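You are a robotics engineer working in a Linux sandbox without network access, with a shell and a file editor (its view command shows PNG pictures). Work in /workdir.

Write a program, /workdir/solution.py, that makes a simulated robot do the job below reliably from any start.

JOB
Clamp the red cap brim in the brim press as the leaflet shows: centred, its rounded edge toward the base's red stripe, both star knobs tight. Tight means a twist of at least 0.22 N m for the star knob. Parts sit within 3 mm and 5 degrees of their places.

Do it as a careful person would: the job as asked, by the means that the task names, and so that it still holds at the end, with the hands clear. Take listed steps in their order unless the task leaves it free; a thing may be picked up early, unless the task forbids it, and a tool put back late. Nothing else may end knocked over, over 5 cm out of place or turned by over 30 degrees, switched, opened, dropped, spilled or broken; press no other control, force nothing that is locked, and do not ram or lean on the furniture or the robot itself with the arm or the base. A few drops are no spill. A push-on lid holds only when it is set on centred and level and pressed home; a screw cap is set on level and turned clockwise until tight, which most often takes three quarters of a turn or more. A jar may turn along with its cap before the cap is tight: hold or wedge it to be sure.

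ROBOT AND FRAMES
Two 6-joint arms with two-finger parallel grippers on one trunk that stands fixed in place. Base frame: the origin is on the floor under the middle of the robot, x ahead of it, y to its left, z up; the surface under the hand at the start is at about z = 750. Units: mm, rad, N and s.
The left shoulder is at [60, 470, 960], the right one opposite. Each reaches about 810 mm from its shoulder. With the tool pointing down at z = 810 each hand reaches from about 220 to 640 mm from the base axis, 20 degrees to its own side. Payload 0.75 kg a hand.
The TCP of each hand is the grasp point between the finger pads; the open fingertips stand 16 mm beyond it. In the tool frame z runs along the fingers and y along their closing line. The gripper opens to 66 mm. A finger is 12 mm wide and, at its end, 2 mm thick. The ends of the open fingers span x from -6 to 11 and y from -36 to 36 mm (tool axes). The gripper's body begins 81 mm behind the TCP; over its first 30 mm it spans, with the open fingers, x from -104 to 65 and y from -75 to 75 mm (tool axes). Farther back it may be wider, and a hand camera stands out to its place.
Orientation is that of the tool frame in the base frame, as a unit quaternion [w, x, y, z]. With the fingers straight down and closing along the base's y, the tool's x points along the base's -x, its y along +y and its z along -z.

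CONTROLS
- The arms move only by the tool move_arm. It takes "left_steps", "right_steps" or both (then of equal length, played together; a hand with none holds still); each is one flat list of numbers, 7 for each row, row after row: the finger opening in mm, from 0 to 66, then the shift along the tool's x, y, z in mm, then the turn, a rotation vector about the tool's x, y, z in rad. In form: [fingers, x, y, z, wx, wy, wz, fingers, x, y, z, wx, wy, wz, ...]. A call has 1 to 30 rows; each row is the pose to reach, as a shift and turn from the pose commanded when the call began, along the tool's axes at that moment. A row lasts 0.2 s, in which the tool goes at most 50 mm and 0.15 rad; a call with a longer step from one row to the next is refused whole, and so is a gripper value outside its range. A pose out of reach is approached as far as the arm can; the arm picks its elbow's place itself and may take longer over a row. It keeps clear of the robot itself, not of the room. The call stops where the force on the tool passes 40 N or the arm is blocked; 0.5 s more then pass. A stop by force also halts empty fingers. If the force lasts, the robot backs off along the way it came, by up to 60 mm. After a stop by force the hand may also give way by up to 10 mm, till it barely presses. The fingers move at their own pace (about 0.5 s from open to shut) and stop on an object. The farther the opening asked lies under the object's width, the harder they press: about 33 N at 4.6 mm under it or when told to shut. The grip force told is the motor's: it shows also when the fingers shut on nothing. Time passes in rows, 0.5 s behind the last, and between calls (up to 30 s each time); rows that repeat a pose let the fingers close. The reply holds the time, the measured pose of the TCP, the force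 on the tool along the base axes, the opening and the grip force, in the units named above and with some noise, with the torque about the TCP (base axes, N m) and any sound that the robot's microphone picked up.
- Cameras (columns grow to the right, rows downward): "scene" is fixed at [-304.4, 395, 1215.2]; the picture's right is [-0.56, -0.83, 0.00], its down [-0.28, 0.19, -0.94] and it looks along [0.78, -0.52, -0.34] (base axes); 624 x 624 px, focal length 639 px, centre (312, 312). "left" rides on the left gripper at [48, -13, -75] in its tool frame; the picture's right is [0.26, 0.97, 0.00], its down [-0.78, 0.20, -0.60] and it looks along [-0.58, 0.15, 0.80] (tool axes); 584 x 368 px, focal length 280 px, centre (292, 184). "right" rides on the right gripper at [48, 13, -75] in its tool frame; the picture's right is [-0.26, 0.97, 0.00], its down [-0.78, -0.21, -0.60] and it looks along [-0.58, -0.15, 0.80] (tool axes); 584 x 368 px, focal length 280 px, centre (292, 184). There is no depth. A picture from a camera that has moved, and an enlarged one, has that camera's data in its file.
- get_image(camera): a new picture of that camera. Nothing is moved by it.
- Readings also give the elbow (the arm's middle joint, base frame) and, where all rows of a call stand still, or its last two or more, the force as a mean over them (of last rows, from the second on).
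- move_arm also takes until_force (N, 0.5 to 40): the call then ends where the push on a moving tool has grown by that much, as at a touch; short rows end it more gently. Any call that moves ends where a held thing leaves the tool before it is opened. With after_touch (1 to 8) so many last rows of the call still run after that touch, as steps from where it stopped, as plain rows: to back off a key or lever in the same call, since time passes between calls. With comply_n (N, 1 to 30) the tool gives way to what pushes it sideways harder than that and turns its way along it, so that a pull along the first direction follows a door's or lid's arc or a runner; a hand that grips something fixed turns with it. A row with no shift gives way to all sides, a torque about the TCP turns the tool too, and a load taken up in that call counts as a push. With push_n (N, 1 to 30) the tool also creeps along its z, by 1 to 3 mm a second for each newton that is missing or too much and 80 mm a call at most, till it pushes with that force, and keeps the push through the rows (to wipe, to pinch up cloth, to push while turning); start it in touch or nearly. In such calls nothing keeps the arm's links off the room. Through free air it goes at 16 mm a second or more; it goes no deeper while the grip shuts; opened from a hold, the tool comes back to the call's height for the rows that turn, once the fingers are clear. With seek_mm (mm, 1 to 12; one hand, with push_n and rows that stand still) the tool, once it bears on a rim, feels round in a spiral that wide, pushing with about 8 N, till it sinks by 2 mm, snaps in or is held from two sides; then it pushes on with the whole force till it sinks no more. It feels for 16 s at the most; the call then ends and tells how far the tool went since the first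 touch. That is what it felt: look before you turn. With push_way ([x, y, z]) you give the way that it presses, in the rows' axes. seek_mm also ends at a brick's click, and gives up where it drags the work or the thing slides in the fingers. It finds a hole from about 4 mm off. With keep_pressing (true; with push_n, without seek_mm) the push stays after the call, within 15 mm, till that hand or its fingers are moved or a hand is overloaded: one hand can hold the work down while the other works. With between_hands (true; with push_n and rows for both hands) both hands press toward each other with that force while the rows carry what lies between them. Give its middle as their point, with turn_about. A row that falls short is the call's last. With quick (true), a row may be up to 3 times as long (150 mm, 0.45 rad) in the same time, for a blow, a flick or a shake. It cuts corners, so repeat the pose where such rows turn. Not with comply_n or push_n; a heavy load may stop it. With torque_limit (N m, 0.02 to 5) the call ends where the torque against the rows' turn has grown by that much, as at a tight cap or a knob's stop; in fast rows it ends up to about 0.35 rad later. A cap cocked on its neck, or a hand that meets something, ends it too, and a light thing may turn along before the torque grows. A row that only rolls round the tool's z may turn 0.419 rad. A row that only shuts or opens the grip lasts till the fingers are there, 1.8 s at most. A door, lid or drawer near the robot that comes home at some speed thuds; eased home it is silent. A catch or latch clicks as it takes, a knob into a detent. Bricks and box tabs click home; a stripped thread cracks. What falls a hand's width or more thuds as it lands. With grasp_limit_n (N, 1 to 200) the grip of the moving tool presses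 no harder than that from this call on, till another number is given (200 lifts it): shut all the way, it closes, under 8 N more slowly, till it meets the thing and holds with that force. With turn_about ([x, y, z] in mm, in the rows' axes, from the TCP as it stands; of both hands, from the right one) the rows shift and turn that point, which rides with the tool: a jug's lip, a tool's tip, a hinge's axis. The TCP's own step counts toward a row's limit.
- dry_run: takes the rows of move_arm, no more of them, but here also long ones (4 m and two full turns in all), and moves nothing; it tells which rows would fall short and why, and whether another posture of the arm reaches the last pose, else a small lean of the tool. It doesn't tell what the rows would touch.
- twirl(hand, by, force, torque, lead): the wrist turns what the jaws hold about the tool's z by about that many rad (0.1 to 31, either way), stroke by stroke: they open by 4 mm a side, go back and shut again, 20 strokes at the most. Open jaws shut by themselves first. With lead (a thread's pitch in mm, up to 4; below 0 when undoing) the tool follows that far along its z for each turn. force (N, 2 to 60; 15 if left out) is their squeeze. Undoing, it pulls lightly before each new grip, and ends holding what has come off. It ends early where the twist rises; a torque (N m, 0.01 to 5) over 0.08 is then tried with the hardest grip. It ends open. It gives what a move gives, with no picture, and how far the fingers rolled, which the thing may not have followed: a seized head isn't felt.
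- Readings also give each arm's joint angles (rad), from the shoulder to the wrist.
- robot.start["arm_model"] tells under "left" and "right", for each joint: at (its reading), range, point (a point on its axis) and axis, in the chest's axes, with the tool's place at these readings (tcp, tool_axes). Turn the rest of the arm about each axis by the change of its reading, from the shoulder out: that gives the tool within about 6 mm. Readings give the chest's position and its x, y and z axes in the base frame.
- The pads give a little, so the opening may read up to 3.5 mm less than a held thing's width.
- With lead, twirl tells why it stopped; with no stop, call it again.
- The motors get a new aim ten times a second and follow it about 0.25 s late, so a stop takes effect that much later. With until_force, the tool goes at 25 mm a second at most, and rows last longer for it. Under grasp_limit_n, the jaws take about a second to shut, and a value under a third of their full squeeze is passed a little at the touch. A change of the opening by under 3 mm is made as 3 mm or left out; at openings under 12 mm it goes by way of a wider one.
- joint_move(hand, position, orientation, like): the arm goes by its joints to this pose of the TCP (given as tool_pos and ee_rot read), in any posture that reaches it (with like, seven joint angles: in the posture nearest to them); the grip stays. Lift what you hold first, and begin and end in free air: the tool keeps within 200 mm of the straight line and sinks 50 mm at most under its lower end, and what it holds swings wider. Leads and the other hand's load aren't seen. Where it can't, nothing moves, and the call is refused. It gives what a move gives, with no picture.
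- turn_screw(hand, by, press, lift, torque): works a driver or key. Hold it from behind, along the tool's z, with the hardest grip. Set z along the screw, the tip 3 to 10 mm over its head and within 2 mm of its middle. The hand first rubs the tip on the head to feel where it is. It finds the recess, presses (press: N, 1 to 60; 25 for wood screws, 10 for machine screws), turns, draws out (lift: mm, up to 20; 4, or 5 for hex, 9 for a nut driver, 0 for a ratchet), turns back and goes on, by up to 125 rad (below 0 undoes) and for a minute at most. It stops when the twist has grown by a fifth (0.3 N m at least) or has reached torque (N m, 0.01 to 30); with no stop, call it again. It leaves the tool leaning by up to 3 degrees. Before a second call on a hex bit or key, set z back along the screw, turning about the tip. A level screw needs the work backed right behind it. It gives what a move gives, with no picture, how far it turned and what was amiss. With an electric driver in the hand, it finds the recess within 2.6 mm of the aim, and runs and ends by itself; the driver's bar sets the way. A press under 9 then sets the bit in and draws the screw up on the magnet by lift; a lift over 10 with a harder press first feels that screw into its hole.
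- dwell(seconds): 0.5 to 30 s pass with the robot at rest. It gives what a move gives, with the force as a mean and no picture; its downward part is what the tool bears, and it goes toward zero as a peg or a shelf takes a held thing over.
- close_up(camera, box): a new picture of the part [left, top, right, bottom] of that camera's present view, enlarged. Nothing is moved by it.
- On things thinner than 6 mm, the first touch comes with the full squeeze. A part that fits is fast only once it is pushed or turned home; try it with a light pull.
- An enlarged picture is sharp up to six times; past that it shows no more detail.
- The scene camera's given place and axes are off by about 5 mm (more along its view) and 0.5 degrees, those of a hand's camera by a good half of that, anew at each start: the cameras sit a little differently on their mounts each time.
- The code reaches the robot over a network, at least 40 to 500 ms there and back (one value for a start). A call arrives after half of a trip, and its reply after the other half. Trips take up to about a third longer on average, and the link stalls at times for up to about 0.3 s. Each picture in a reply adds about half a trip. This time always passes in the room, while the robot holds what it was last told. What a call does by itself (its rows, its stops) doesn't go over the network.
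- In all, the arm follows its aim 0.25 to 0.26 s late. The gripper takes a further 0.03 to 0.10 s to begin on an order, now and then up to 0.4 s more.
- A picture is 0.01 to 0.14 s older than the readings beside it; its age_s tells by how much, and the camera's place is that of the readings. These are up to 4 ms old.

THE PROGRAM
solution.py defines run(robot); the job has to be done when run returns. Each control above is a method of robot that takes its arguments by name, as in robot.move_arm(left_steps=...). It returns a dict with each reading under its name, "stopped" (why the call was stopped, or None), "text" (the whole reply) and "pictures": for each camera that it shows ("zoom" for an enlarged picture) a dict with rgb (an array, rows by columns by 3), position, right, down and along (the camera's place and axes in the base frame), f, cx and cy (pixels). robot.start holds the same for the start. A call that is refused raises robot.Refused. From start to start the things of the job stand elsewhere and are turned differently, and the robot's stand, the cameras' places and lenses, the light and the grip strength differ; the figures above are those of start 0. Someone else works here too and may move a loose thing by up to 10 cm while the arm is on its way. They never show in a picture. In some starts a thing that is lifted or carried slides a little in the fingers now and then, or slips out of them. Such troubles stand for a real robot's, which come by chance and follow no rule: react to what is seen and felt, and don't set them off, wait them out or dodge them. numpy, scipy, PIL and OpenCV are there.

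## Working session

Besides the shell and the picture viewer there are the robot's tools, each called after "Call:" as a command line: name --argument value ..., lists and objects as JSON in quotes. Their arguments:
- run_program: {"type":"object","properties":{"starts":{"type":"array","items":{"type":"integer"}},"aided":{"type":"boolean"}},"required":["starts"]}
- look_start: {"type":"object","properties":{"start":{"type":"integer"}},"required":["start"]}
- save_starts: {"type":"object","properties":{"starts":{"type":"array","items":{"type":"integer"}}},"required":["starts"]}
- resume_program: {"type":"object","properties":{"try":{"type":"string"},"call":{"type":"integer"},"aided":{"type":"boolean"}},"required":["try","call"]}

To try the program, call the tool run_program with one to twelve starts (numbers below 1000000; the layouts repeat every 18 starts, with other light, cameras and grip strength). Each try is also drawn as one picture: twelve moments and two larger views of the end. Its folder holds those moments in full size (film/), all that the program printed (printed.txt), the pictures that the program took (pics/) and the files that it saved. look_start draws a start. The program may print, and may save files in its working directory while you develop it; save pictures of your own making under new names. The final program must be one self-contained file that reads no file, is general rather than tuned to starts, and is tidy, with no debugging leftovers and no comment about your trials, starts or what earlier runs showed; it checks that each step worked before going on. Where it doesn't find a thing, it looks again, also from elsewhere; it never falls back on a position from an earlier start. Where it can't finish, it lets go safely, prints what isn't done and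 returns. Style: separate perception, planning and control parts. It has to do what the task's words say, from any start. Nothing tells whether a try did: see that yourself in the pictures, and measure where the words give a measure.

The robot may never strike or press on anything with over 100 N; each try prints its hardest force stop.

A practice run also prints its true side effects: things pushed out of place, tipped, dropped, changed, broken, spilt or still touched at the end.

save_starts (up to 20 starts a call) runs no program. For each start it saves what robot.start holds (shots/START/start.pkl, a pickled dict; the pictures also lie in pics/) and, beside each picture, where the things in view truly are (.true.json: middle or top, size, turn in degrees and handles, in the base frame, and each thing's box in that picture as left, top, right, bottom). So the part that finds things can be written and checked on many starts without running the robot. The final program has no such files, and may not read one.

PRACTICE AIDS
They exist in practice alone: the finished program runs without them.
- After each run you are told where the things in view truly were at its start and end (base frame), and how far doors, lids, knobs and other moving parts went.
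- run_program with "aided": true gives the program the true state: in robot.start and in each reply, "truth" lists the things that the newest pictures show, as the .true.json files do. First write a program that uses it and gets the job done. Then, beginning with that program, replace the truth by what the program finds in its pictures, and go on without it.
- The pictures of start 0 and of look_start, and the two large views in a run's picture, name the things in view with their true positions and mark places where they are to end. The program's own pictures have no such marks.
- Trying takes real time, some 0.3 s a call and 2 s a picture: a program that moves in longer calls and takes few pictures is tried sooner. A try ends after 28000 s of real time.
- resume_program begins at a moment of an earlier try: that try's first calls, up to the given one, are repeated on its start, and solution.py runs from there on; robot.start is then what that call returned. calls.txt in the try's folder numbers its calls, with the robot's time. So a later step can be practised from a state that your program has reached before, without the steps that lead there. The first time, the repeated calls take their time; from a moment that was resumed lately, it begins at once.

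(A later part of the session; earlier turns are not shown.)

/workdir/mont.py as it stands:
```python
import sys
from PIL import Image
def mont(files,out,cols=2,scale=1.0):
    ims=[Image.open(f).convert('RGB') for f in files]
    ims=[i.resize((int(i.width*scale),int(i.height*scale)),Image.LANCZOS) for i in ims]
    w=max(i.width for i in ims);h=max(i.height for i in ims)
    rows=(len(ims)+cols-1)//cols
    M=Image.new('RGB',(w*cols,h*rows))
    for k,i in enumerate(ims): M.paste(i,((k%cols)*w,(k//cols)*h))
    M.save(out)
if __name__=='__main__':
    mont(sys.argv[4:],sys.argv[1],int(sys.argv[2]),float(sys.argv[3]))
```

```bash
cd /workdir && ls -la . dev runs v | head -120 && wc -l dev/*.py
```

```text
.:
total 44
drwxr-xr-x  8 agent agent 4096 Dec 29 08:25 .
drwxr-xr-x 22 root  root  4096 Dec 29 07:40 ..
drwxr-xr-x  3 agent agent 4096 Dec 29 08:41 dev
-rw-r--r--  1 agent agent  525 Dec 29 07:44 mont.py
drwxr-xr-x  2 agent agent 4096 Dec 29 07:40 pics
drwxr-xr-x 16 agent agent 4096 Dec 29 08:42 runs
drwxr-xr-x 20 agent agent 4096 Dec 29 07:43 shots
-rw-r--r--  1 agent agent 1269 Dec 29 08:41 solution.py
drwxr-xr-x  3 agent agent 4096 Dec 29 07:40 start0
drwxr-xr-x  2 agent agent 4096 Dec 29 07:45 v

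dev:
total 768
drwxr-xr-x 3 agent agent   4096 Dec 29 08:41 .
drwxr-xr-x 8 agent agent   4096 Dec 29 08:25 ..
-rw-r--r-- 1 agent agent   1792 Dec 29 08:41 G.json
drwxr-xr-x 2 agent agent   4096 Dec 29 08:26 __pycache__
-rw-r--r-- 1 agent agent    789 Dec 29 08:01 an1.py
-rw-r--r-- 1 agent agent   3681 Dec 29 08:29 ba.py
-rw-r--r-- 1 agent agent 451094 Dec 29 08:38 cams.pkl
-rw-r--r-- 1 agent agent   5499 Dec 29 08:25 eng.py
-rw-r--r-- 1 agent agent 130165 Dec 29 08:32 init.pkl
-rw-r--r-- 1 agent agent   4014 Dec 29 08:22 kin.py
-rw-r--r-- 1 agent agent   3862 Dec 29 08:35 shapes.py
-rw-r--r-- 1 agent agent 130361 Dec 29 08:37 state.pkl
-rw-r--r-- 1 agent agent    287 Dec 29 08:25 t1.py
-rw-r--r-- 1 agent agent    869 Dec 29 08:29 t2.py
-rw-r--r-- 1 agent agent   3999 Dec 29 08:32 t3.py
-rw-r--r-- 1 agent agent    382 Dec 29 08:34 t4.py
-rw-r--r-- 1 agent agent    972 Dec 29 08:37 t5.py
-rw-r--r-- 1 agent agent   2859 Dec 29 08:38 t6.py
-rw-r--r-- 1 agent agent   2593 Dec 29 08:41 t7.py

runs:
total 64
drwxr-xr-x 16 agent agent 4096 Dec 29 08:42 .
drwxr-xr-x  8 agent agent 4096 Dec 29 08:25 ..
drwxr-xr-x  4 agent agent 4096 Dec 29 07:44 002_start0
drwxr-xr-x  3 agent agent 4096 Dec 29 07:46 003_start7
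drwxr-xr-x  4 agent agent 4096 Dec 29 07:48 004_start0
drwxr-xr-x  4 agent agent 4096 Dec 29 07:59 005_start12
drwxr-xr-x  4 agent agent 4096 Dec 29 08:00 005_start16
drwxr-xr-x  4 agent agent 4096 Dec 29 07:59 005_start2
drwxr-xr-x  4 agent agent 4096 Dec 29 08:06 006_start10
drwxr-xr-x  4 agent agent 4096 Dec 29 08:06 006_start17
drwxr-xr-x  4 agent agent 4096 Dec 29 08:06 006_start3
drwxr-xr-x  4 agent agent 4096 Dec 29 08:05 006_start7
drwxr-xr-x  4 agent agent 4096 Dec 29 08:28 007_start14
drwxr-xr-x  4 agent agent 4096 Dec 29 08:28 007_start5
drwxr-xr-x  4 agent agent 4096 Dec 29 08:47 008_start1
drwxr-xr-x  4 agent agent 4096 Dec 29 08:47 008_start2

v:
total 5524
drwxr-xr-x 2 agent agent    4096 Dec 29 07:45 .
drwxr-xr-x 8 agent agent    4096 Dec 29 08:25 ..
-rw-r--r-- 1 agent agent  898487 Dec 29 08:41 a.png
-rw-r--r-- 1 agent agent 1599350 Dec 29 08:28 b.png
-rw-r--r-- 1 agent agent 3142336 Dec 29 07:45 c.png
   13 dev/an1.py
   67 dev/ba.py
   97 dev/eng.py
   81 dev/kin.py
   58 dev/shapes.py
    7 dev/t1.py
   14 dev/t2.py
   67 dev/t3.py
    9 dev/t4.py
   15 dev/t5.py
   44 dev/t6.py
   36 dev/t7.py
  508 total
```

```bash
cd /workdir && cat dev/kin.py dev/eng.py
```

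```text
import numpy as np, pickle
from scipy.spatial.transform import Rotation as Ro
import cv2
def rot(v): return cv2.Rodrigues(np.asarray(v,float).reshape(3,1))[0]
def rotvec(R): return Ro.from_matrix(R).as_rotvec()
def R_of(q): return Ro.from_quat([q[1],q[2],q[3],q[0]]).as_matrix()
def q_of(R):
    x,y,z,w=Ro.from_matrix(R).as_quat(); return [float(w),float(x),float(y),float(z)]
def pose(R,p):
    T=np.eye(4);T[:3,:3]=R;T[:3,3]=p;return T
def inv(T): return pose(T[:3,:3].T,-T[:3,:3].T@T[:3,3])
def unit(v): v=np.asarray(v,float); return v/np.linalg.norm(v)
def ortho(M):
    u,_,vt=np.linalg.svd(M); return u@vt
J6=[0,1,3,4,5,6]
def wrap(a): return (a+np.pi)%(2*np.pi)-np.pi
class Kin:
    def __init__(s,m,chest=(0,0,960)):
        s.at=np.array(m['at'])[J6]; s.rng=np.array(m['range'])[J6]
        s.pt=np.array(m['point'])[J6]+chest; s.ax=np.array([unit(m['axis'][j]) for j in J6])
        s.T0=pose(ortho(np.array(m['tool_axes']).T),np.array(m['tcp'])+chest)
    def chain(s,q):
        T=np.eye(4);P=[];A=[]
        for j in range(6):
            P.append(T[:3,:3]@s.pt[j]+T[:3,3]);A.append(T[:3,:3]@s.ax[j])
            R=rot(s.ax[j]*(q[j]-s.at[j]));T=T@pose(R,s.pt[j]-R@s.pt[j])
        return T@s.T0,np.array(P),np.array(A)
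    def fk(s,q): return s.chain(q)[0]
    def jac(s,q):
        T,P,A=s.chain(q); return np.vstack([np.cross(A,T[:3,3]-P).T,A.T])
    def ik(s,T,q):
        q=np.array(q,float)
        for i in range(60):
            F=s.fk(q); e=np.r_[T[:3,3]-F[:3,3],200*rotvec(T[:3,:3]@F[:3,:3].T)]
            if np.linalg.norm(e)<1e-3: break
            J=s.jac(q);J[3:]*=200
            d=np.linalg.solve(J.T@J+np.eye(6)*1,J.T@e); q+=d*min(1,0.3/np.abs(d).max())
        return q,np.linalg.norm(e)
def tool(r,h): return pose(R_of(r[h+'_ee_rot']),r[h+'_tool_pos'])
def joints(r,h): return np.array(r[h+'_joint angles'])[J6]
def down(yaw=0,tilt=0):
    """yaw: heading of tool -x; tilt>0 swings the fingers toward that heading"""
    return rot([0,0,yaw])@rot([0,-tilt,0])@np.diag([-1.,1,-1])
class Log:
    def __init__(s,robot):
        s.r=robot;s.start=robot.start;s.Refused=robot.Refused;s.log=[('start',{},s.strip(robot.start),None)];s.tag=None
    def strip(s,r):
        r=dict(r);r['pictures']={k:{a:b for a,b in p.items() if a!='rgb'} for k,p in r['pictures'].items()};return r
    def __getattr__(s,n):
        def f(**k):
            try: r=getattr(s.r,n)(**k)
            except s.Refused as e:
                s.log.append((n,k,{'refused':str(e),'pictures':{}},s.tag)); raise
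            s.log.append((n,k,s.strip(r),s.tag)); return r
        return f
    def save(s): pickle.dump(s.log,open('log.pkl','wb'))
class Arm:
    def __init__(s,robot,h):
        s.r=robot;s.h=h;s.k=Kin(robot.start['arm_model'][h]);s.C=tool(robot.start,h);s.last=robot.start;s.g=66
    def jm(s,T):
        q,e=s.k.ik(T,joints(s.last,s.h)); like=list(np.insert(q,2,0))
        s.r.tag=(s.h,T.copy())
        s.last=s.r.joint_move(hand=s.h,position=[float(x) for x in T[:3,3]],orientation=q_of(T[:3,:3]),like=[float(x) for x in like]); s.C=T.copy(); return s.last
    def go(s,T,g=None,step=30,hold=0,**k):
        if g is not None: s.g=g
        D=inv(s.C)@T; w=rotvec(D[:3,:3]); n=int(max(1,np.ceil(np.linalg.norm(D[:3,3])/step),np.ceil(np.linalg.norm(w)/0.12)))
        rows=[]
        for i in list(range(1,n+1))+[n]*hold: rows+=[s.g]+list(D[:3,3]*i/n)+list(w*i/n)
        s.r.tag=(s.h,T.copy())
        s.last=s.r.move_arm(**{s.h+'_steps':[float(x) for x in rows]},**k); s.C=T.copy(); return s.last
def load(run):
    """log with picture files attached"""
    import glob
    log=pickle.load(open(run+'/log.pkl','rb'))
    fs=sorted([f for f in glob.glob(run+'/pics/*.png') if not f.split('/')[-1].startswith('000_')],key=lambda f:int(f.split('/')[-1].split('_')[0]))
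    k=0
    for c,p in log[0][2]['pictures'].items(): p['file']=run+f'/pics/000_{c}.png'
    for n,a,r,t in log[1:]:
        for c,p in r['pictures'].items(): p['file']=fs[k]; k+=1
    assert k==len(fs),(k,len(fs))
    return log
from kin import *
from scipy import ndimage as ndi
class Mesh:
    def __init__(s,lofts):
        V=[];F=[];n=0;P=[]
        for pi,(rings,closed) in enumerate(lofts):
            rings=np.asarray(rings,float);k,m,_=rings.shape;f=[]
            for i in range(k if closed else k-1):
                for j in range(m):
                    a,b,c,d=i*m+j,i*m+(j+1)%m,(i+1)%k*m+(j+1)%m,(i+1)%k*m+j
                    f+=[(a,b,c),(a,c,d)]
            if not closed:
                for j in range(1,m-1): f+=[(0,j+1,j),((k-1)*m,(k-1)*m+j,(k-1)*m+j+1)]
            v=rings.reshape(-1,3);f=np.array(f)
            if np.linalg.det(v[f]-v.mean(0)).sum()<0: f=f[:,::-1]
            V.append(v);F.append(f+n);n+=len(v);P+=[pi]*len(f)
        s.V=np.vstack(V);s.F=np.vstack(F);s.piece=np.array(P)
        t=s.V[s.F];N=np.cross(t[:,1]-t[:,0],t[:,2]-t[:,0]);s.N=N/np.maximum(np.linalg.norm(N,axis=1),1e-9)[:,None]
        e=np.sort(s.F[:,[0,1,1,2,2,0]].reshape(-1,2),1);o=np.lexsort((e[:,1],e[:,0]))
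        s.E=e[o[::2]];s.EF=(o//3).reshape(-1,2)
        c=(s.N[s.EF[:,0]]*s.N[s.EF[:,1]]).sum(1);keep=c<0.99999
        s.E,s.EF,s.sharp=s.E[keep],s.EF[keep],c[keep]<0.82
def box(x0,x1,y0,y1,z0,z1): return ([[(x,y0,z0),(x,y1,z0),(x,y1,z1),(x,y0,z1)] for x in (x0,x1)],False)
def strip(x,y0,y1,z0,z1):
    x,y0,y1,z0,z1=np.broadcast_arrays(x,y0,y1,z0,z1)
    return (np.stack([np.c_[x,y0,z0],np.c_[x,y1,z0],np.c_[x,y1,z1],np.c_[x,y0,z1]],1),False)
def lathe(prof,n=36,at=(0,0),closed=False):
    a=np.arange(n)*2*np.pi/n
    return ([np.c_[at[0]+(p[0]+(p[2] if len(p)>2 else 0)*np.cos(6*a))*np.cos(a),at[1]+(p[0]+(p[2] if len(p)>2 else 0)*np.cos(6*a))*np.sin(a),np.full(n,p[1])] for p in prof],closed)
class View:
    def __init__(s,p,rgb=None):
        s.rgb=p['rgb'] if 'rgb' in p else cv2.imread(p['file'])[:,:,::-1].copy()
        s.T0=pose(ortho(np.array([p['right'],p['down'],p['along']]).T),p['position']);s.T=s.T0.copy()
        s.f=p['f'];s.c=np.array([p['cx'],p['cy']])-0.5;s.h,s.w=s.rgb.shape[:2];s._g=None
    def px(s,P): return P[...,:2]/np.maximum(P[...,2:],1)*s.f+s.c
    @property
    def g(s):
        if s._g is None:
            a=np.sqrt(s.rgb.astype(np.float32)+4)
            M=np.array([[1/3,1/3,1/3],[1.2,-1.2,0],[0.6,0.6,-1.2]],np.float32)
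            s._g=cv2.GaussianBlur(a@M.T,(0,0),0.6)
        return s._g
def tf(T,P): return P@T[:3,:3].T+T[:3,3]
def samples(mesh,T,view,step=5):
    """edge index, fraction, silhouette flag (+-1 = side of the body)"""
    V=tf(T,mesh.V);eye=inv(T)[:3,3]
    front=((eye-mesh.V[mesh.F[:,0]])*mesh.N).sum(1)>0
    a,b=front[mesh.EF].T;sil=a!=b
    idx=np.nonzero((sil|(mesh.sharp&a&b))&(V[mesh.E,2].min(1)>15))[0]
    uv=view.px(V[mesh.E[idx]]);L=np.minimum(np.linalg.norm(uv[:,1]-uv[:,0],axis=1),3000)
    cum=np.r_[0,np.cumsum(L)];t=np.arange(step/2,cum[-1],step);k=np.searchsorted(cum,t)-1
    fr=(t-cum[k])/L[k];z=V[mesh.E[idx[k]],2];fr=fr*z[:,0]/(fr*z[:,0]+(1-fr)*z[:,1])
    return idx[k],fr,sil[idx[k]]
def points(mesh,e,fr): 
    A,B=mesh.V[mesh.E[e,0]],mesh.V[mesh.E[e,1]];return A+(B-A)*fr[:,None],B-A
def hidden(P,bodies,eps=0.4):
    out=np.zeros(len(P),bool);x=P[:,:2]/P[:,2:]
    X=np.c_[x,np.ones(len(P))]
    for mesh,T in bodies:
        V=tf(T,mesh.V);t=V[mesh.F];d=np.linalg.det(t);t=t[d<-1e-6]
        if not len(t): continue
        if V[:,2].min()>5:
            u=V[:,:2]/V[:,2:];m=np.nonzero((x>u.min(0)).all(1)&(x<u.max(0)).all(1)&~out)[0]
        else: m=np.nonzero(~out)[0]
        if not len(m): continue
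        W=np.linalg.inv(t.transpose(0,2,1))
        b=(W.reshape(-1,3)@X[m].T).reshape(len(t),3,-1)
        out[m]|=((b.min(1)>1e-9)&(b.sum(1)*(P[m,2]-eps)>1)).any(0)
    return out
def normals(view,P,D):
    t=D[:,:2]-P[:,:2]/P[:,2:]*D[:,2:];t/=np.maximum(np.linalg.norm(t,axis=1),1e-9)[:,None];return np.c_[-t[:,1],t[:,0]]
def profile(view,uv,n,L,w=(-1.5,0,1.5)):
    s=np.arange(-L-1,L+2);t=np.c_[n[:,1],-n[:,0]];acc=0
    for o in w:
        p=(uv[:,None]+t[:,None]*o+n[:,None]*s[None,:,None]).astype(np.float32)
        acc=acc+cv2.remap(view.g,p[...,0],p[...,1],cv2.INTER_LINEAR,borderMode=cv2.BORDER_REPLICATE)
    acc/=len(w);return np.linalg.norm(acc[:,2:]-acc[:,:-2],axis=2)
def measure(view,uv,n,sig,thr=0.25):
    L=int(np.ceil(2.5*sig))+1;g=profile(view,uv,n,L);s=np.arange(-L,L+1)
    pk=(g[:,1:-1]>=g[:,:-2])&(g[:,1:-1]>g[:,2:])&(g[:,1:-1]>thr)
    sc=np.where(pk,np.minimum(g[:,1:-1],2.0)*np.exp(-0.5*(s[1:-1]/sig)**2),0)
    k=sc.argmax(1)+1;i=np.arange(len(uv));a,b,c=g[i,k-1],g[i,k],g[i,k+1]
    return s[k]+0.5*(a-c)/np.minimum(a-2*b+c,-1e-6),np.where(sc.max(1)>0,b,0)
def draw(view,bodies,occ=(),scale=1,gain=1.4,step=3):
    im=cv2.resize(np.clip(view.rgb*gain,0,255).astype('uint8'),None,fx=scale,fy=scale,interpolation=cv2.INTER_CUBIC)
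    B=[(m,inv(view.T)@T) for m,T in bodies]
    for m,T in B:
        e,fr,sil=samples(m,T,view,step/scale);P=tf(T,points(m,e,fr)[0])
        if not len(P): continue
        uv=view.px(P);ok=(uv>0).all(1)&(uv<(view.w-1,view.h-1)).all(1);P,sil,uv=P[ok],sil[ok],uv[ok]
        ok=~hidden(P,B+list(occ))
        for (u,v),s in zip((uv[ok]+.5)*scale-.5,sil[ok]): im[min(int(round(v)),im.shape[0]-1),min(int(round(u)),im.shape[1]-1)]=(0,255,0) if s else (0,255,255)
    return im
def save(ims,out,cols=2):
    h=max(i.shape[0] for i in ims);w=max(i.shape[1] for i in ims);M=np.zeros((h*((len(ims)+cols-1)//cols),w*cols,3),'uint8')
    for k,i in enumerate(ims): M[k//cols*h:k//cols*h+i.shape[0],k%cols*w:k%cols*w+i.shape[1]]=i
    cv2.imwrite(out,M[:,:,::-1])
```

```bash
cd /workdir && cat dev/shapes.py dev/G.json dev/ba.py
```

```text
from eng import *
G=dict(bL=135,bW=42.5,bH=14,sx=110,sr=4,sH=93,sc=1,st0=-41.5,st1=-33.5,rL=45,ry=26,rw=2,rh=4,qx=83,qL=13,
 mL=79.5,mW=23,mH=50,mR=92,
 uL=130,uW=20,uH=43,uT=12,uB=72,uw=20,uR=95,uA=30,uh=5,ux=110,
 vR=10,vr=4.5,vH=54,vc=1,vo=0.5,wR=12,wr=4.8,wH=3,wc=0.5,
 kR=17.7,ka=1.5,kH=26,kz0=12,kz1=23,hR=10,hH=10,hr=4.3,kt=12,
 aL=130,aW=85,aH=8,cL=145,cW=85)
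def slab(a,b,h,c,z=0): return ([[(-a+i,-b+i,z+k),(a-i,-b+i,z+k),(a-i,b-i,z+k),(-a+i,b-i,z+k)] for i,k in ((0,0),(0,h-c),(c,h))],False)
G.update(bc=1,ac=1,sL=130,rc=1,kz2=25.5,sr2=3.7,sz=75)
def rail(a,b,z,h,c,x,y): return (np.array(slab(a,b,h,c,z)[0])+(x,y,0),False)
def base(g):
    L=[slab(g['bL'],g['bW'],g['bH'],g['bc']),box(-g['sL'],g['sL'],g['st0'],g['st1'],g['bH']-.1,g['bH']+.05)]
    z=g['bH']
    for s in(-1,1):
        L.append(lathe([(g['sr'],z),(g['sr'],g['sz']),(g['sr2'],g['sz']+.2),(g['sr2'],g['sH']-g['sc']),(g['sr2']-g['sc'],g['sH'])],24,(s*g['sx'],0)))
        L.append(rail(g['rL'],g['rw'],z,g['rh'],g['rc'],0,s*g['ry']))
        L.append(rail(g['rw'],g['qL'],z,g['rh'],g['rc'],s*g['qx'],0))
    return Mesh(L)
def lower(g):
    x=np.sin(np.linspace(-1,1,25)*np.arcsin(g['mL']/g['mR']))*g['mR']
    return Mesh([strip(x,-g['mW'],g['mW'],0,g['mH']-g['mR']+np.sqrt(g['mR']**2-x*x))])
def upper(g):
    zb=g['uH']-g['uT'];c=g['uA']-g['uR'];xa=np.sqrt(g['uR']**2-c*c);x=np.linspace(-xa,xa,19)
    L=[box(-g['uL'],g['uL'],-g['uW'],g['uW'],zb,g['uH']),strip(np.r_[-g['uB'],x,g['uB']],-g['uw'],g['uw'],np.r_[0,c+np.sqrt(g['uR']**2-x*x),0],zb+.5)]
    for s in(-1,1): L.append(lathe([(g['uh'],g['uH']-.05),(g['uh'],g['uH']+.02)],24,(s*g['ux'],0)))
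    return Mesh(L)
def sleeve(g):
    R,r,H,c,o=g['vR'],g['vr'],g['vH'],g['vc'],g['vo']
    return Mesh([lathe([(R-o,0),(R,o),(R,H-o),(R-o,H),(r+c,H),(r,H-c),(r,c),(r+c,0)],36,closed=True)])
def washer(g):
    R,r,H,c=g['wR'],g['wr'],g['wH'],g['wc']
    return Mesh([lathe([(R-c,0),(R,c),(R,H-c),(R-c,H),(r+c,H),(r,H-c),(r,c),(r+c,0)],36,closed=True)])
def knob(g):
    return Mesh([lathe([(g['hR'],g['hH']),(g['kR'],g['kz0'],g['ka']),(g['kR'],g['kz1'],g['ka']),(g['kt'],g['kz2'],g['ka']*g['kt']/g['kR']),(3,g['kH'])],60),
       lathe([(g['hR']-.5,0),(g['hR'],.5),(g['hR'],g['hH']),(g['hr'],g['hH']),(g['hr'],1),(g['hr']+1,0)],36,closed=True)])
def aboard(g): return Mesh([slab(g['aW'],g['aL'],g['aH'],g['ac'])])
def cboard(g): return Mesh([slab(g['cW'],g['cL'],g['aH'],g['ac'])])
G.update(pR=95,pA=76,pz=38,pt=3,pf=34,pb=26,pe=34,pn=2.0,pm=2.0)
def brim(g):
    a=np.linspace(-1,1,41);t=np.sin(a*np.pi/2);th=t*np.arcsin(g['pA']/g['pR'])
    yf=g['pe']-0.3-(g['pf']+g['pe']-0.3)*(1-np.abs(t)**g['pn']+1e-9)**(1/g['pm']);yb=g['pb']+(g['pe']-g['pb'])*t*t
    def P(y,r): return np.c_[r*np.sin(th),y,r*np.cos(th)+g['pz']-g['pR']]
    return Mesh([(np.stack([P(yf,g['pR']-g['pt']),P(yb,g['pR']-g['pt']),P(yb,g['pR']),P(yf,g['pR'])],1),False)])
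MK={'press base':base,'lower mould':lower,'upper mould':upper,'stop sleeve':sleeve,'washer':washer,'star knob':knob,'brim board':aboard,'clamp board':cboard,'cap brim':brim}
def truth_bodies(truth):
    out=[]
    for t in truth:
        if t['name'] in MK:
            if t['tilt'] not in (0,180): continue
            R=rot([0,0,np.radians(t['yaw'])]);p=np.array([*t['centre'][:2],t['foot_top_z'][0]])
            if t['tilt']==180: R=R@rot([np.pi,0,0]);p[2]=t['foot_top_z'][1]
            out.append((t['name'],pose(R,p)))
    return out
G.update(fx0=-3.5,fx1=8.5,fy0=0,fy1=2,gx0=-27,gx1=13,gy0=4.5,gy1=21)
def finger(g,s,grow=0):
    secs=[(16,g['fx0'],g['fx1'],g['fy0'],g['fy1']),(-36,g['gx0'],g['gx1'],g['gy0'],g['gy1'])]
    if grow: secs=[(16+grow,)+secs[0][1:],secs[1],(-46,-32,21,5,24),(-56,-37,25,6,27),(-64,-36,25,6,27),(-82,-28,16,6,27)]
    return Mesh([([[(a-grow,s*(c-grow),z),(b+grow,s*(c-grow),z),(b+grow,s*(d+grow),z),(a-grow,s*(d+grow),z)] for z,a,b,c,d in secs],False)])
{"bL": 135, "bW": 41.085128466130286, "bH": 13.99795016556293, "sx": 112.2318262178289, "sr": 3.7368879708562694, "sH": 92.89378289173501, "sc": 0.8962239237860367, "st0": -40.71901426006571, "st1": -31.701400799223705, "rL": 49.9751435918898, "ry": 26.943945875631293, "rw": 1.8047241839991857, "rh": 4.607440248730919, "qx": 83.6613960655237, "qL": 15.951902047022749, "mL": 79.75063514498292, "mW": 22.795855844978046, "mH": 50, "mR": 95.2560969001967, "uL": 130.2457828637998, "uW": 19.816616736608566, "uH": 43, "uT": 13.925096675243829, "uB": 77.32240973393029, "uw": 20.233361951364024, "uR": 98.05384946021692, "uA": 29.148206173212003, "uh": 4.777323425756221, "ux": 112.34461240611232, "vR": 10.051496524453674, "vr": 4.410728622821246, "vH": 54, "vc": 1.0336566695208036, "vo": 0.5773864792277489,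 "wR": 11.986682444690572, "wr": 4.347696327403988, "wH": 3, "wc": 0.4790995221083636, "kR": 17.35564684530772, "ka": 1.5194764848718212, "kH": 26, "kz0": 12.844012208833341, "kz1": 22.764468436791113, "hR": 9.904963555622816, "hH": 9.475366122902035, "hr": 4.339812428134057, "kt": 17.173036308853757, "aL": 130, "aW": 85, "aH": 8, "cL": 145, "cW": 85, "bc": 0.1414481735438427, "ac": 0.08374804157203392, "sL": 130.34071562024494, "rc": -0.09530645375708746, "kz2": 23.816779265962158, "sr2": 3.887101314851726, "sz": 73.17125384658506, "pR": 97.72506563125992, "pA": 76.35268148703175, "pz": 37.82108660852564, "pt": 1.9156056637596983, "pf": 34.098328491365315, "pb": 24.25838015931537, "pe": 34.151526667491865, "pn": 2.516267379430893, "pm": 2.1657690287570723, "fx0": -1.7561824871988279, "fx1": 8.19946173132748, "fy0": -0.11152069626260708, "fy1": 1.5078019247138468, "gx0": -20.052360035523336, "gx1": 18.401372220300534, "gy0": 4.925670372041228, "gy1": 24.964586067458395}from shapes import *
import scipy.sparse as sp, scipy.sparse.linalg as spl, json, os
if os.path.exists('G.json'): G.update(json.load(open('G.json')))
FB=[finger(G,s,3.0) for s in(1,-1)]
def expm(d): return pose(rot(d[3:]),d[:3])
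def get_views(run,upto=None):
    log=load(run);out=[];last=log[0][2]
    mount={h:inv(tool(last,h))@View(last['pictures'][h]).T0 for h in('left','right')}
    for i,(n,k,r,t) in enumerate(log[:upto]):
        if 'left_opening' in r: last=r
        if n in('close_up','get_image'):
            v=View(list(r['pictures'].values())[0]);v.cam=k['camera'];v.i=i;v.run=run;v.occ=[];v.read=last;v.tag=t
            if v.cam!='scene':
                v.mount=mount[v.cam];v.open=last[v.cam+'_opening']
                v.occ=[(m,inv(v.mount)@pose(np.eye(3),[0,s*v.open/2,0])) for m,s in zip(FB,(1,-1))]
            out.append(v)
    return log,out
def collect(v,bodies,step):
    B=[(m,inv(v.T)@T) for m,T in bodies];out=[]
    for bi,(m,T) in enumerate(B):
        c=tf(T,m.V)
        if c[:,2].max()<20: continue
        u=v.px(c)
        if (u.max(0)<-20).any() or (u.min(0)>(v.w+20,v.h+20)).any(): continue
        e,fr,sil=samples(m,T,v,step);p,d=points(m,e,fr);P=tf(T,p);uv=v.px(P)
        ok=(uv>4).all(1)&(uv<(v.w-5,v.h-5)).all(1)
        e,fr,sil,P,d,uv=[a[ok] for a in(e,fr,sil,P,d,uv)]
        if not len(P): continue
        ok=~hidden(P,B+v.occ)
        e,fr,sil,P,d,uv=[a[ok] for a in(e,fr,sil,P,d,uv)]
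        if len(P): out.append(dict(b=bi,e=e,fr=fr,sil=sil,P=P,uv=uv,n=normals(v,P,d@T[:3,:3].T)))
    return out
def shift_search(v,bodies,deg=7,rolls=(-4,-2,0,2,4)):
    k=max(1,v.f/200);sm=cv2.resize(v.g,None,fx=1/k,fy=1/k,interpolation=cv2.INTER_AREA)
    gx=cv2.Sobel(sm,cv2.CV_32F,1,0)/4;gy=cv2.Sobel(sm,cv2.CV_32F,0,1)/4
    mag=np.sqrt((gx**2+gy**2).sum(2));Rr=int(np.radians(deg)*v.f/k*1.3)
    maps=[]
    for a in np.arange(8)*np.pi/8:
        c=np.linalg.norm(gx*np.cos(a)+gy*np.sin(a),axis=2);m=(c/(mag+1e-6))**4*np.minimum(mag/0.8,1)
        maps.append(np.pad(cv2.GaussianBlur(m,(0,0),0.8),Rr,constant_values=0.2))
    best=(-1,)
    T0=v.T.copy()
    for ro in rolls:
        v.T=T0@pose(rot([0,0,np.radians(ro)]),[0,0,0]);S=collect(v,bodies,3*k)
        if not S: continue
        uv=np.vstack([s['uv'][s['sil']] for s in S])/k;n=np.vstack([s['n'][s['sil']] for s in S])
        if len(uv)<10: continue
        b=np.round(np.arctan2(n[:,1],n[:,0])/np.pi*8).astype(int)%8;acc=0
        for (x,y),bb in zip(np.clip(uv.round().astype(int),0,(sm.shape[1]-1,sm.shape[0]-1)),b): acc=acc+maps[bb][y:y+2*Rr+1,x:x+2*Rr+1]
        acc=acc/len(uv);y,x=np.unravel_index(acc.argmax(),acc.shape)
        if acc.max()>best[0]: best=(acc.max(),v.T.copy(),uv.mean(0)*k,np.array([x-Rr,y-Rr])*k)
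    if best[0]<0: v.T=T0;return 0
    a=unit(np.r_[(best[2]-v.c)/v.f,1]);b=unit(np.r_[(best[2]+best[3]-v.c)/v.f,1])
    v.T=best[1]@pose(rot(np.cross(b,a)),[0,0,0]);return best[0]
def rows(v,s,sig):
    off,st=measure(v,s['uv'],s['n'],sig);P=s['P'];n=s['n']
    a=np.c_[n,-(n*P[:,:2]).sum(1)/P[:,2]]*v.f/P[:,2:]
    w=np.minimum(st/1.0,1)/(1+(off/(0.6*sig+.3))**2)*np.where(s['sil'],1,0.5)
    return off,w,a,st
def refine_view(v,bodies,sigs=(6,4,3,2,1.5,1,1),ps=15,pr=0.1):
    for sig in sigs:
        S=collect(v,bodies,5);H=np.diag([1/ps**2]*3+[1/pr**2]*3);D=inv(v.T0)@v.T;g=-H@np.r_[D[:3,3],rotvec(D[:3,:3])];good=tot=0
        for s in S:
            off,w,a,st=rows(v,s,sig);J=-np.c_[a,np.cross(s['P'],a)];w=w/sig**2/4
            H+=J.T@(J*w[:,None]);g+=J.T@(w*off);good+=((abs(off)<1.2)&(st>0)&s['sil']).sum();tot+=s['sil'].sum()
        v.T=v.T@expm(np.linalg.solve(H,g))
    v.q=good/max(tot,1);v.tot=tot;v.cov=np.linalg.inv(H);return v.q
```

View /workdir/start0/pics/000_scene.png

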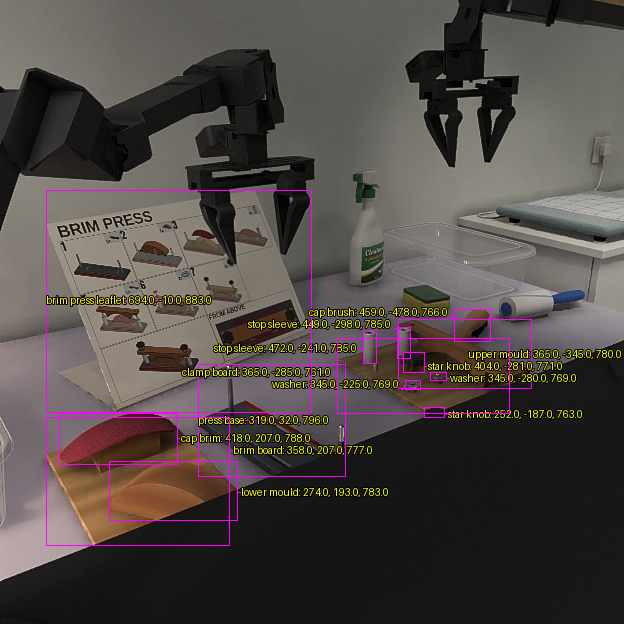

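```bash
cd /workdir && python mont.py v/a.png 2 1 start0/pics/000_left.png start0/pics/000_right.png shots/1/pics/000_left.png shots/1/pics/000_right.png shots/7/pics/000_left.png shots/7/pics/000_right.png; cat solution.py; cat dev/t6.py; ls shots/1 shots/1/pics; cat shots/1/pics/*scene*.true.json | head -c 3000
```

```text
import sys; sys.path.insert(0,'/workdir/dev')
from kin import *
np.set_printoptions(precision=1,suppress=True,linewidth=200)
def run(robot):
    robot=Log(robot); rng=np.random.default_rng(0)
    A=Arm(robot,'left');K=A.k
    def Q(r):
        q=joints(r,'left');M=tool(r,'left');F=K.fk(q);J=K.jac(q)
        W=np.r_[[1/.1]*3,[1/.001]*3];e=np.r_[M[:3,3]-F[:3,3],rotvec(M[:3,:3]@F[:3,:3].T)]
        return q+np.linalg.solve((J*W[:,None]**2).T@J+np.eye(6)/.001**2,J.T@(W**2*e))
    def send(qs):
        rows=[]
        for q in qs:
            D=inv(A.C)@K.fk(q);rows+=[66]+list(D[:3,3])+list(rotvec(D[:3,:3]))
        A.last=robot.move_arm(left_steps=[float(x) for x in rows]);A.C=K.fk(qs[-1]);return Q(A.last)
    try:
      for p in ([400,30,900],[330,200,900]):
        A.jm(pose(down(-0.8),p));qc,_=K.ik(A.C,joints(A.last,'left'));q=Q(A.last)
        for j in range(6):
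            st=[4,8,6,4,4,6][j]*1e-3;out=[]
            for d in [2,2,1,1,.5,.5,-1,-1,-1,-1,-1,-.5,-.5,-.5,1,1,1,1,1,.5]:
                qc=qc.copy();qc[j]+=d*st;robot.tag=(j,qc);q2=send([qc,qc]);out.append('%.1f/%.1f'%((q2-q)[j]*1e3,(qc-q2)[j]*1e3));o=np.abs(np.delete(q2-q,j)).max();q=q2
                if o>0.0015: out[-1]+='*'
            print(j,' '.join(out))
    finally: robot.save()
from ba import *
np.set_printoptions(precision=2,suppress=True,linewidth=220)
D=pickle.load(open('cams.pkl','rb'))
def skew(v): return np.array([[0,-v[2],v[1]],[v[2],0,-v[0]],[-v[1],v[0],0]])
def feats(d,prev):
    K=d['K'];T,P,A=K.chain(d['q']);c=d['T0'][:3,3];R=d['T0'][:3,:3];q=d['q']
    tw=lambda a,p:np.r_[np.cross(a,c-p),a]
    S=[tw(A[j],P[j]) for j in range(6)]
    W=P[4];E=P[2];G_=T[:3,3]-T[:3,2]*120+T[:3,:3]@[-8,0,0]
    ms=[(1,0.8,(P[1]+E)/2),(2,0.9,(E+W)/2),(5,1.0,G_)]
    tau=np.array([sum(m*9.81*np.cross(p-P[j],[0,0,-1])@A[j]/1000 for k,m,p in ms if k>=j) for j in range(6)])
    d['tau']=tau
    F={}
    F['off']=S
    F['mount']=[np.r_[R[:,i],0,0,0]*57.3 for i in range(3)]+[np.r_[0,0,0,R[:,i]] for i in range(3)]
    F['base']=[np.r_[np.eye(3)[i],0,0,0]*57.3 for i in range(3)]+[tw(np.eye(3)[i],P[0]) for i in range(2)]
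    F['comp']=[S[j]*tau[j]/(5,5,3,1,1,1)[j] for j in(1,2,3,4)]
    F['sgn']=[S[j]*np.tanh(tau[j]/0.05) for j in(3,4,5)]
    F['gain']=[S[j]*(q[j]-K.at[j]) for j in range(6)]
    F['sin']=[S[j]*f(q[j]) for j in range(6) for f in(np.sin,np.cos)]
    F['dir']=[S[j]*d['dir'][j] for j in range(6)]
    ax=[]
    for j in range(1,6):
        u=unit(np.cross(A[j],A[j-1])) if j!=2 else unit(E-P[1]);ax+=[tw(u,P[j])]
        if j==2: ax+=[tw(np.cross(u,A[j]),P[j])]
    F['tilt']=ax
    F['len']=[np.r_[unit(v),0,0,0]*57.3 for v in(E-P[1],W-E,A[1],A[4],np.cross(A[1],A[3]))]
    return F
for run in sorted({d['run'] for d in D}):
  for h in('left','right'):
    dd=[d for d in D if d['run']==run and d['h']==h];pq=dd[0]['q'];dr=np.zeros(6)
    for d in dd:
        dr=np.clip(dr+(d['q']-pq)/0.005,-1,1);d['dir']=dr;pq=d['q']
    dd=[d for d in dd if d['ok']>0.65 and np.trace(d['cov'][:3,:3])<3]
    FF=[feats(d,None) for d in dd];Y=np.array([np.r_[d['T'][:3,3]-d['T0'][:3,3],rotvec(d['T'][:3,:3]@d['T0'][:3,:3].T)] for d in dd])
    Ws=[]
    for d in dd:
        R=np.kron(np.eye(2),d['T'][:3,:3]);Ws.append(np.linalg.cholesky(np.linalg.inv(R@d['cov']@R.T*4+np.diag([.3**2]*3+[.001**2]*3))).T*(0.5 if d['small'] else 1))
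    Ws=np.array(Ws);print(run,h,len(dd))
    for use in ('off mount','off mount comp','off mount comp base','off mount comp sgn','off mount comp gain','off mount comp dir','off mount comp tilt len base','off mount comp sgn gain dir tilt len base'):
        X=np.array([np.array(sum((F[k] for k in use.split()),[])).T for F in FF]);A=(Ws@X).reshape(-1,X.shape[2]);b=(Ws@Y[...,None]).ravel();w=np.ones(len(b))
        for it in range(4):
            x=np.linalg.solve((A*w[:,None]).T@A+np.eye(A.shape[1])/.05**2,(A*w[:,None]).T@b);w=1/(1+((A@x-b)/3)**2)
        r=Y-X@x;print('  %-42s chi %.2f pos %.2f rot %.3f'%(use,np.median(np.abs(A@x-b))*1.48,np.median(np.linalg.norm(r[:,:3],axis=1)),np.degrees(np.median(np.linalg.norm(r[:,3:],axis=1)))), np.degrees(x) if use in('off mount comp sgn',) else '')
shots/1:
pics
start.pkl

shots/1/pics:
000_left.json
000_left.png
000_left.true.json
000_right.json
000_right.png
000_right.true.json
000_scene.json
000_scene.png
000_scene.true.json
{"time_s": 0.0, "things": [{"name": "press base", "centre": [411.0, -74.0, 796.0], "size": [270.0, 85.0, 93.0], "yaw": -178.0, "tilt": 0, "foot_top_z": [750.0, 843.0], "box": [134, 342, 364, 486]}, {"name": "lower mould", "centre": [391.0, 305.0, 780.0], "size": [159.0, 46.0, 50.0], "yaw": 178.0, "tilt": 15, "foot_top_z": [750.0, 811.0], "box": [68, 316, 175, 359]}, {"name": "cap brim", "centre": [505.0, 201.0, 788.0], "size": [152.0, 68.0, 38.0], "yaw": -92.0, "tilt": 0, "foot_top_z": [769.0, 807.0], "box": [187, 316, 258, 354]}, {"name": "upper mould", "centre": [465.0, -345.0, 780.0], "size": [260.0, 40.0, 43.0], "yaw": 0.0, "tilt": 0, "foot_top_z": [758.0, 801.0], "box": [333, 435, 567, 565]}, {"name": "stop sleeve", "centre": [621.0, -250.0, 777.0], "size": [20.0, 19.0, 54.0], "yaw": 126.0, "tilt": 0,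 "foot_top_z": [750.0, 804.0], "box": [481, 399, 502, 447]}, {"name": "washer", "centre": [445.0, -225.0, 769.0], "size": [24.0, 23.0, 3.0], "yaw": -90.0, "tilt": 0, "foot_top_z": [768.0, 771.0], "box": [347, 459, 371, 472]}, {"name": "stop sleeve", "centre": [640.0, -197.0, 760.0], "size": [20.0, 19.0, 54.0], "yaw": 79.0, "tilt": 90, "foot_top_z": [747.0, 772.0], "box": [445, 405, 484, 428]}, {"name": "washer", "centre": [445.0, -280.0, 769.0], "size": [24.0, 23.0, 3.0], "yaw": -90.0, "tilt": 0, "foot_top_z": [768.0, 771.0], "box": [382, 481, 407, 495]}, {"name": "star knob", "centre": [561.0, -186.0, 763.0], "size": [37.0, 37.0, 26.0], "yaw": -73.0, "tilt": 0, "foot_top_z": [750.0, 776.0], "box": [398, 413, 431, 441]}, {"name": "star knob", "centre": [365.0, -280.0, 771.0], "size": [37.0, 37.0, 26.0], "yaw": -90.0, "tilt": 0, "foot_top_z": [758.0, 784.0], "box": [309, 492, 349, 532]}, {"name": "brim board", "centre": [445.0, 204.0, 777.0], "size": [170.0, 260.0, 54.0], "yaw": -92.0, "tilt": 0, "foot_top_z": [750.0, 804.0], "box": [78, 326, 282, 400]}, {"name": "clamp board", "centre": [465.0, -285.0, 761.0], "size": [170.0, 290.0, 23.0], "yaw": -90.0, "tilt": 0, "foot_top_z": [750.0, 773.0], "box": [243, 426, 575, 607]}]}
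```

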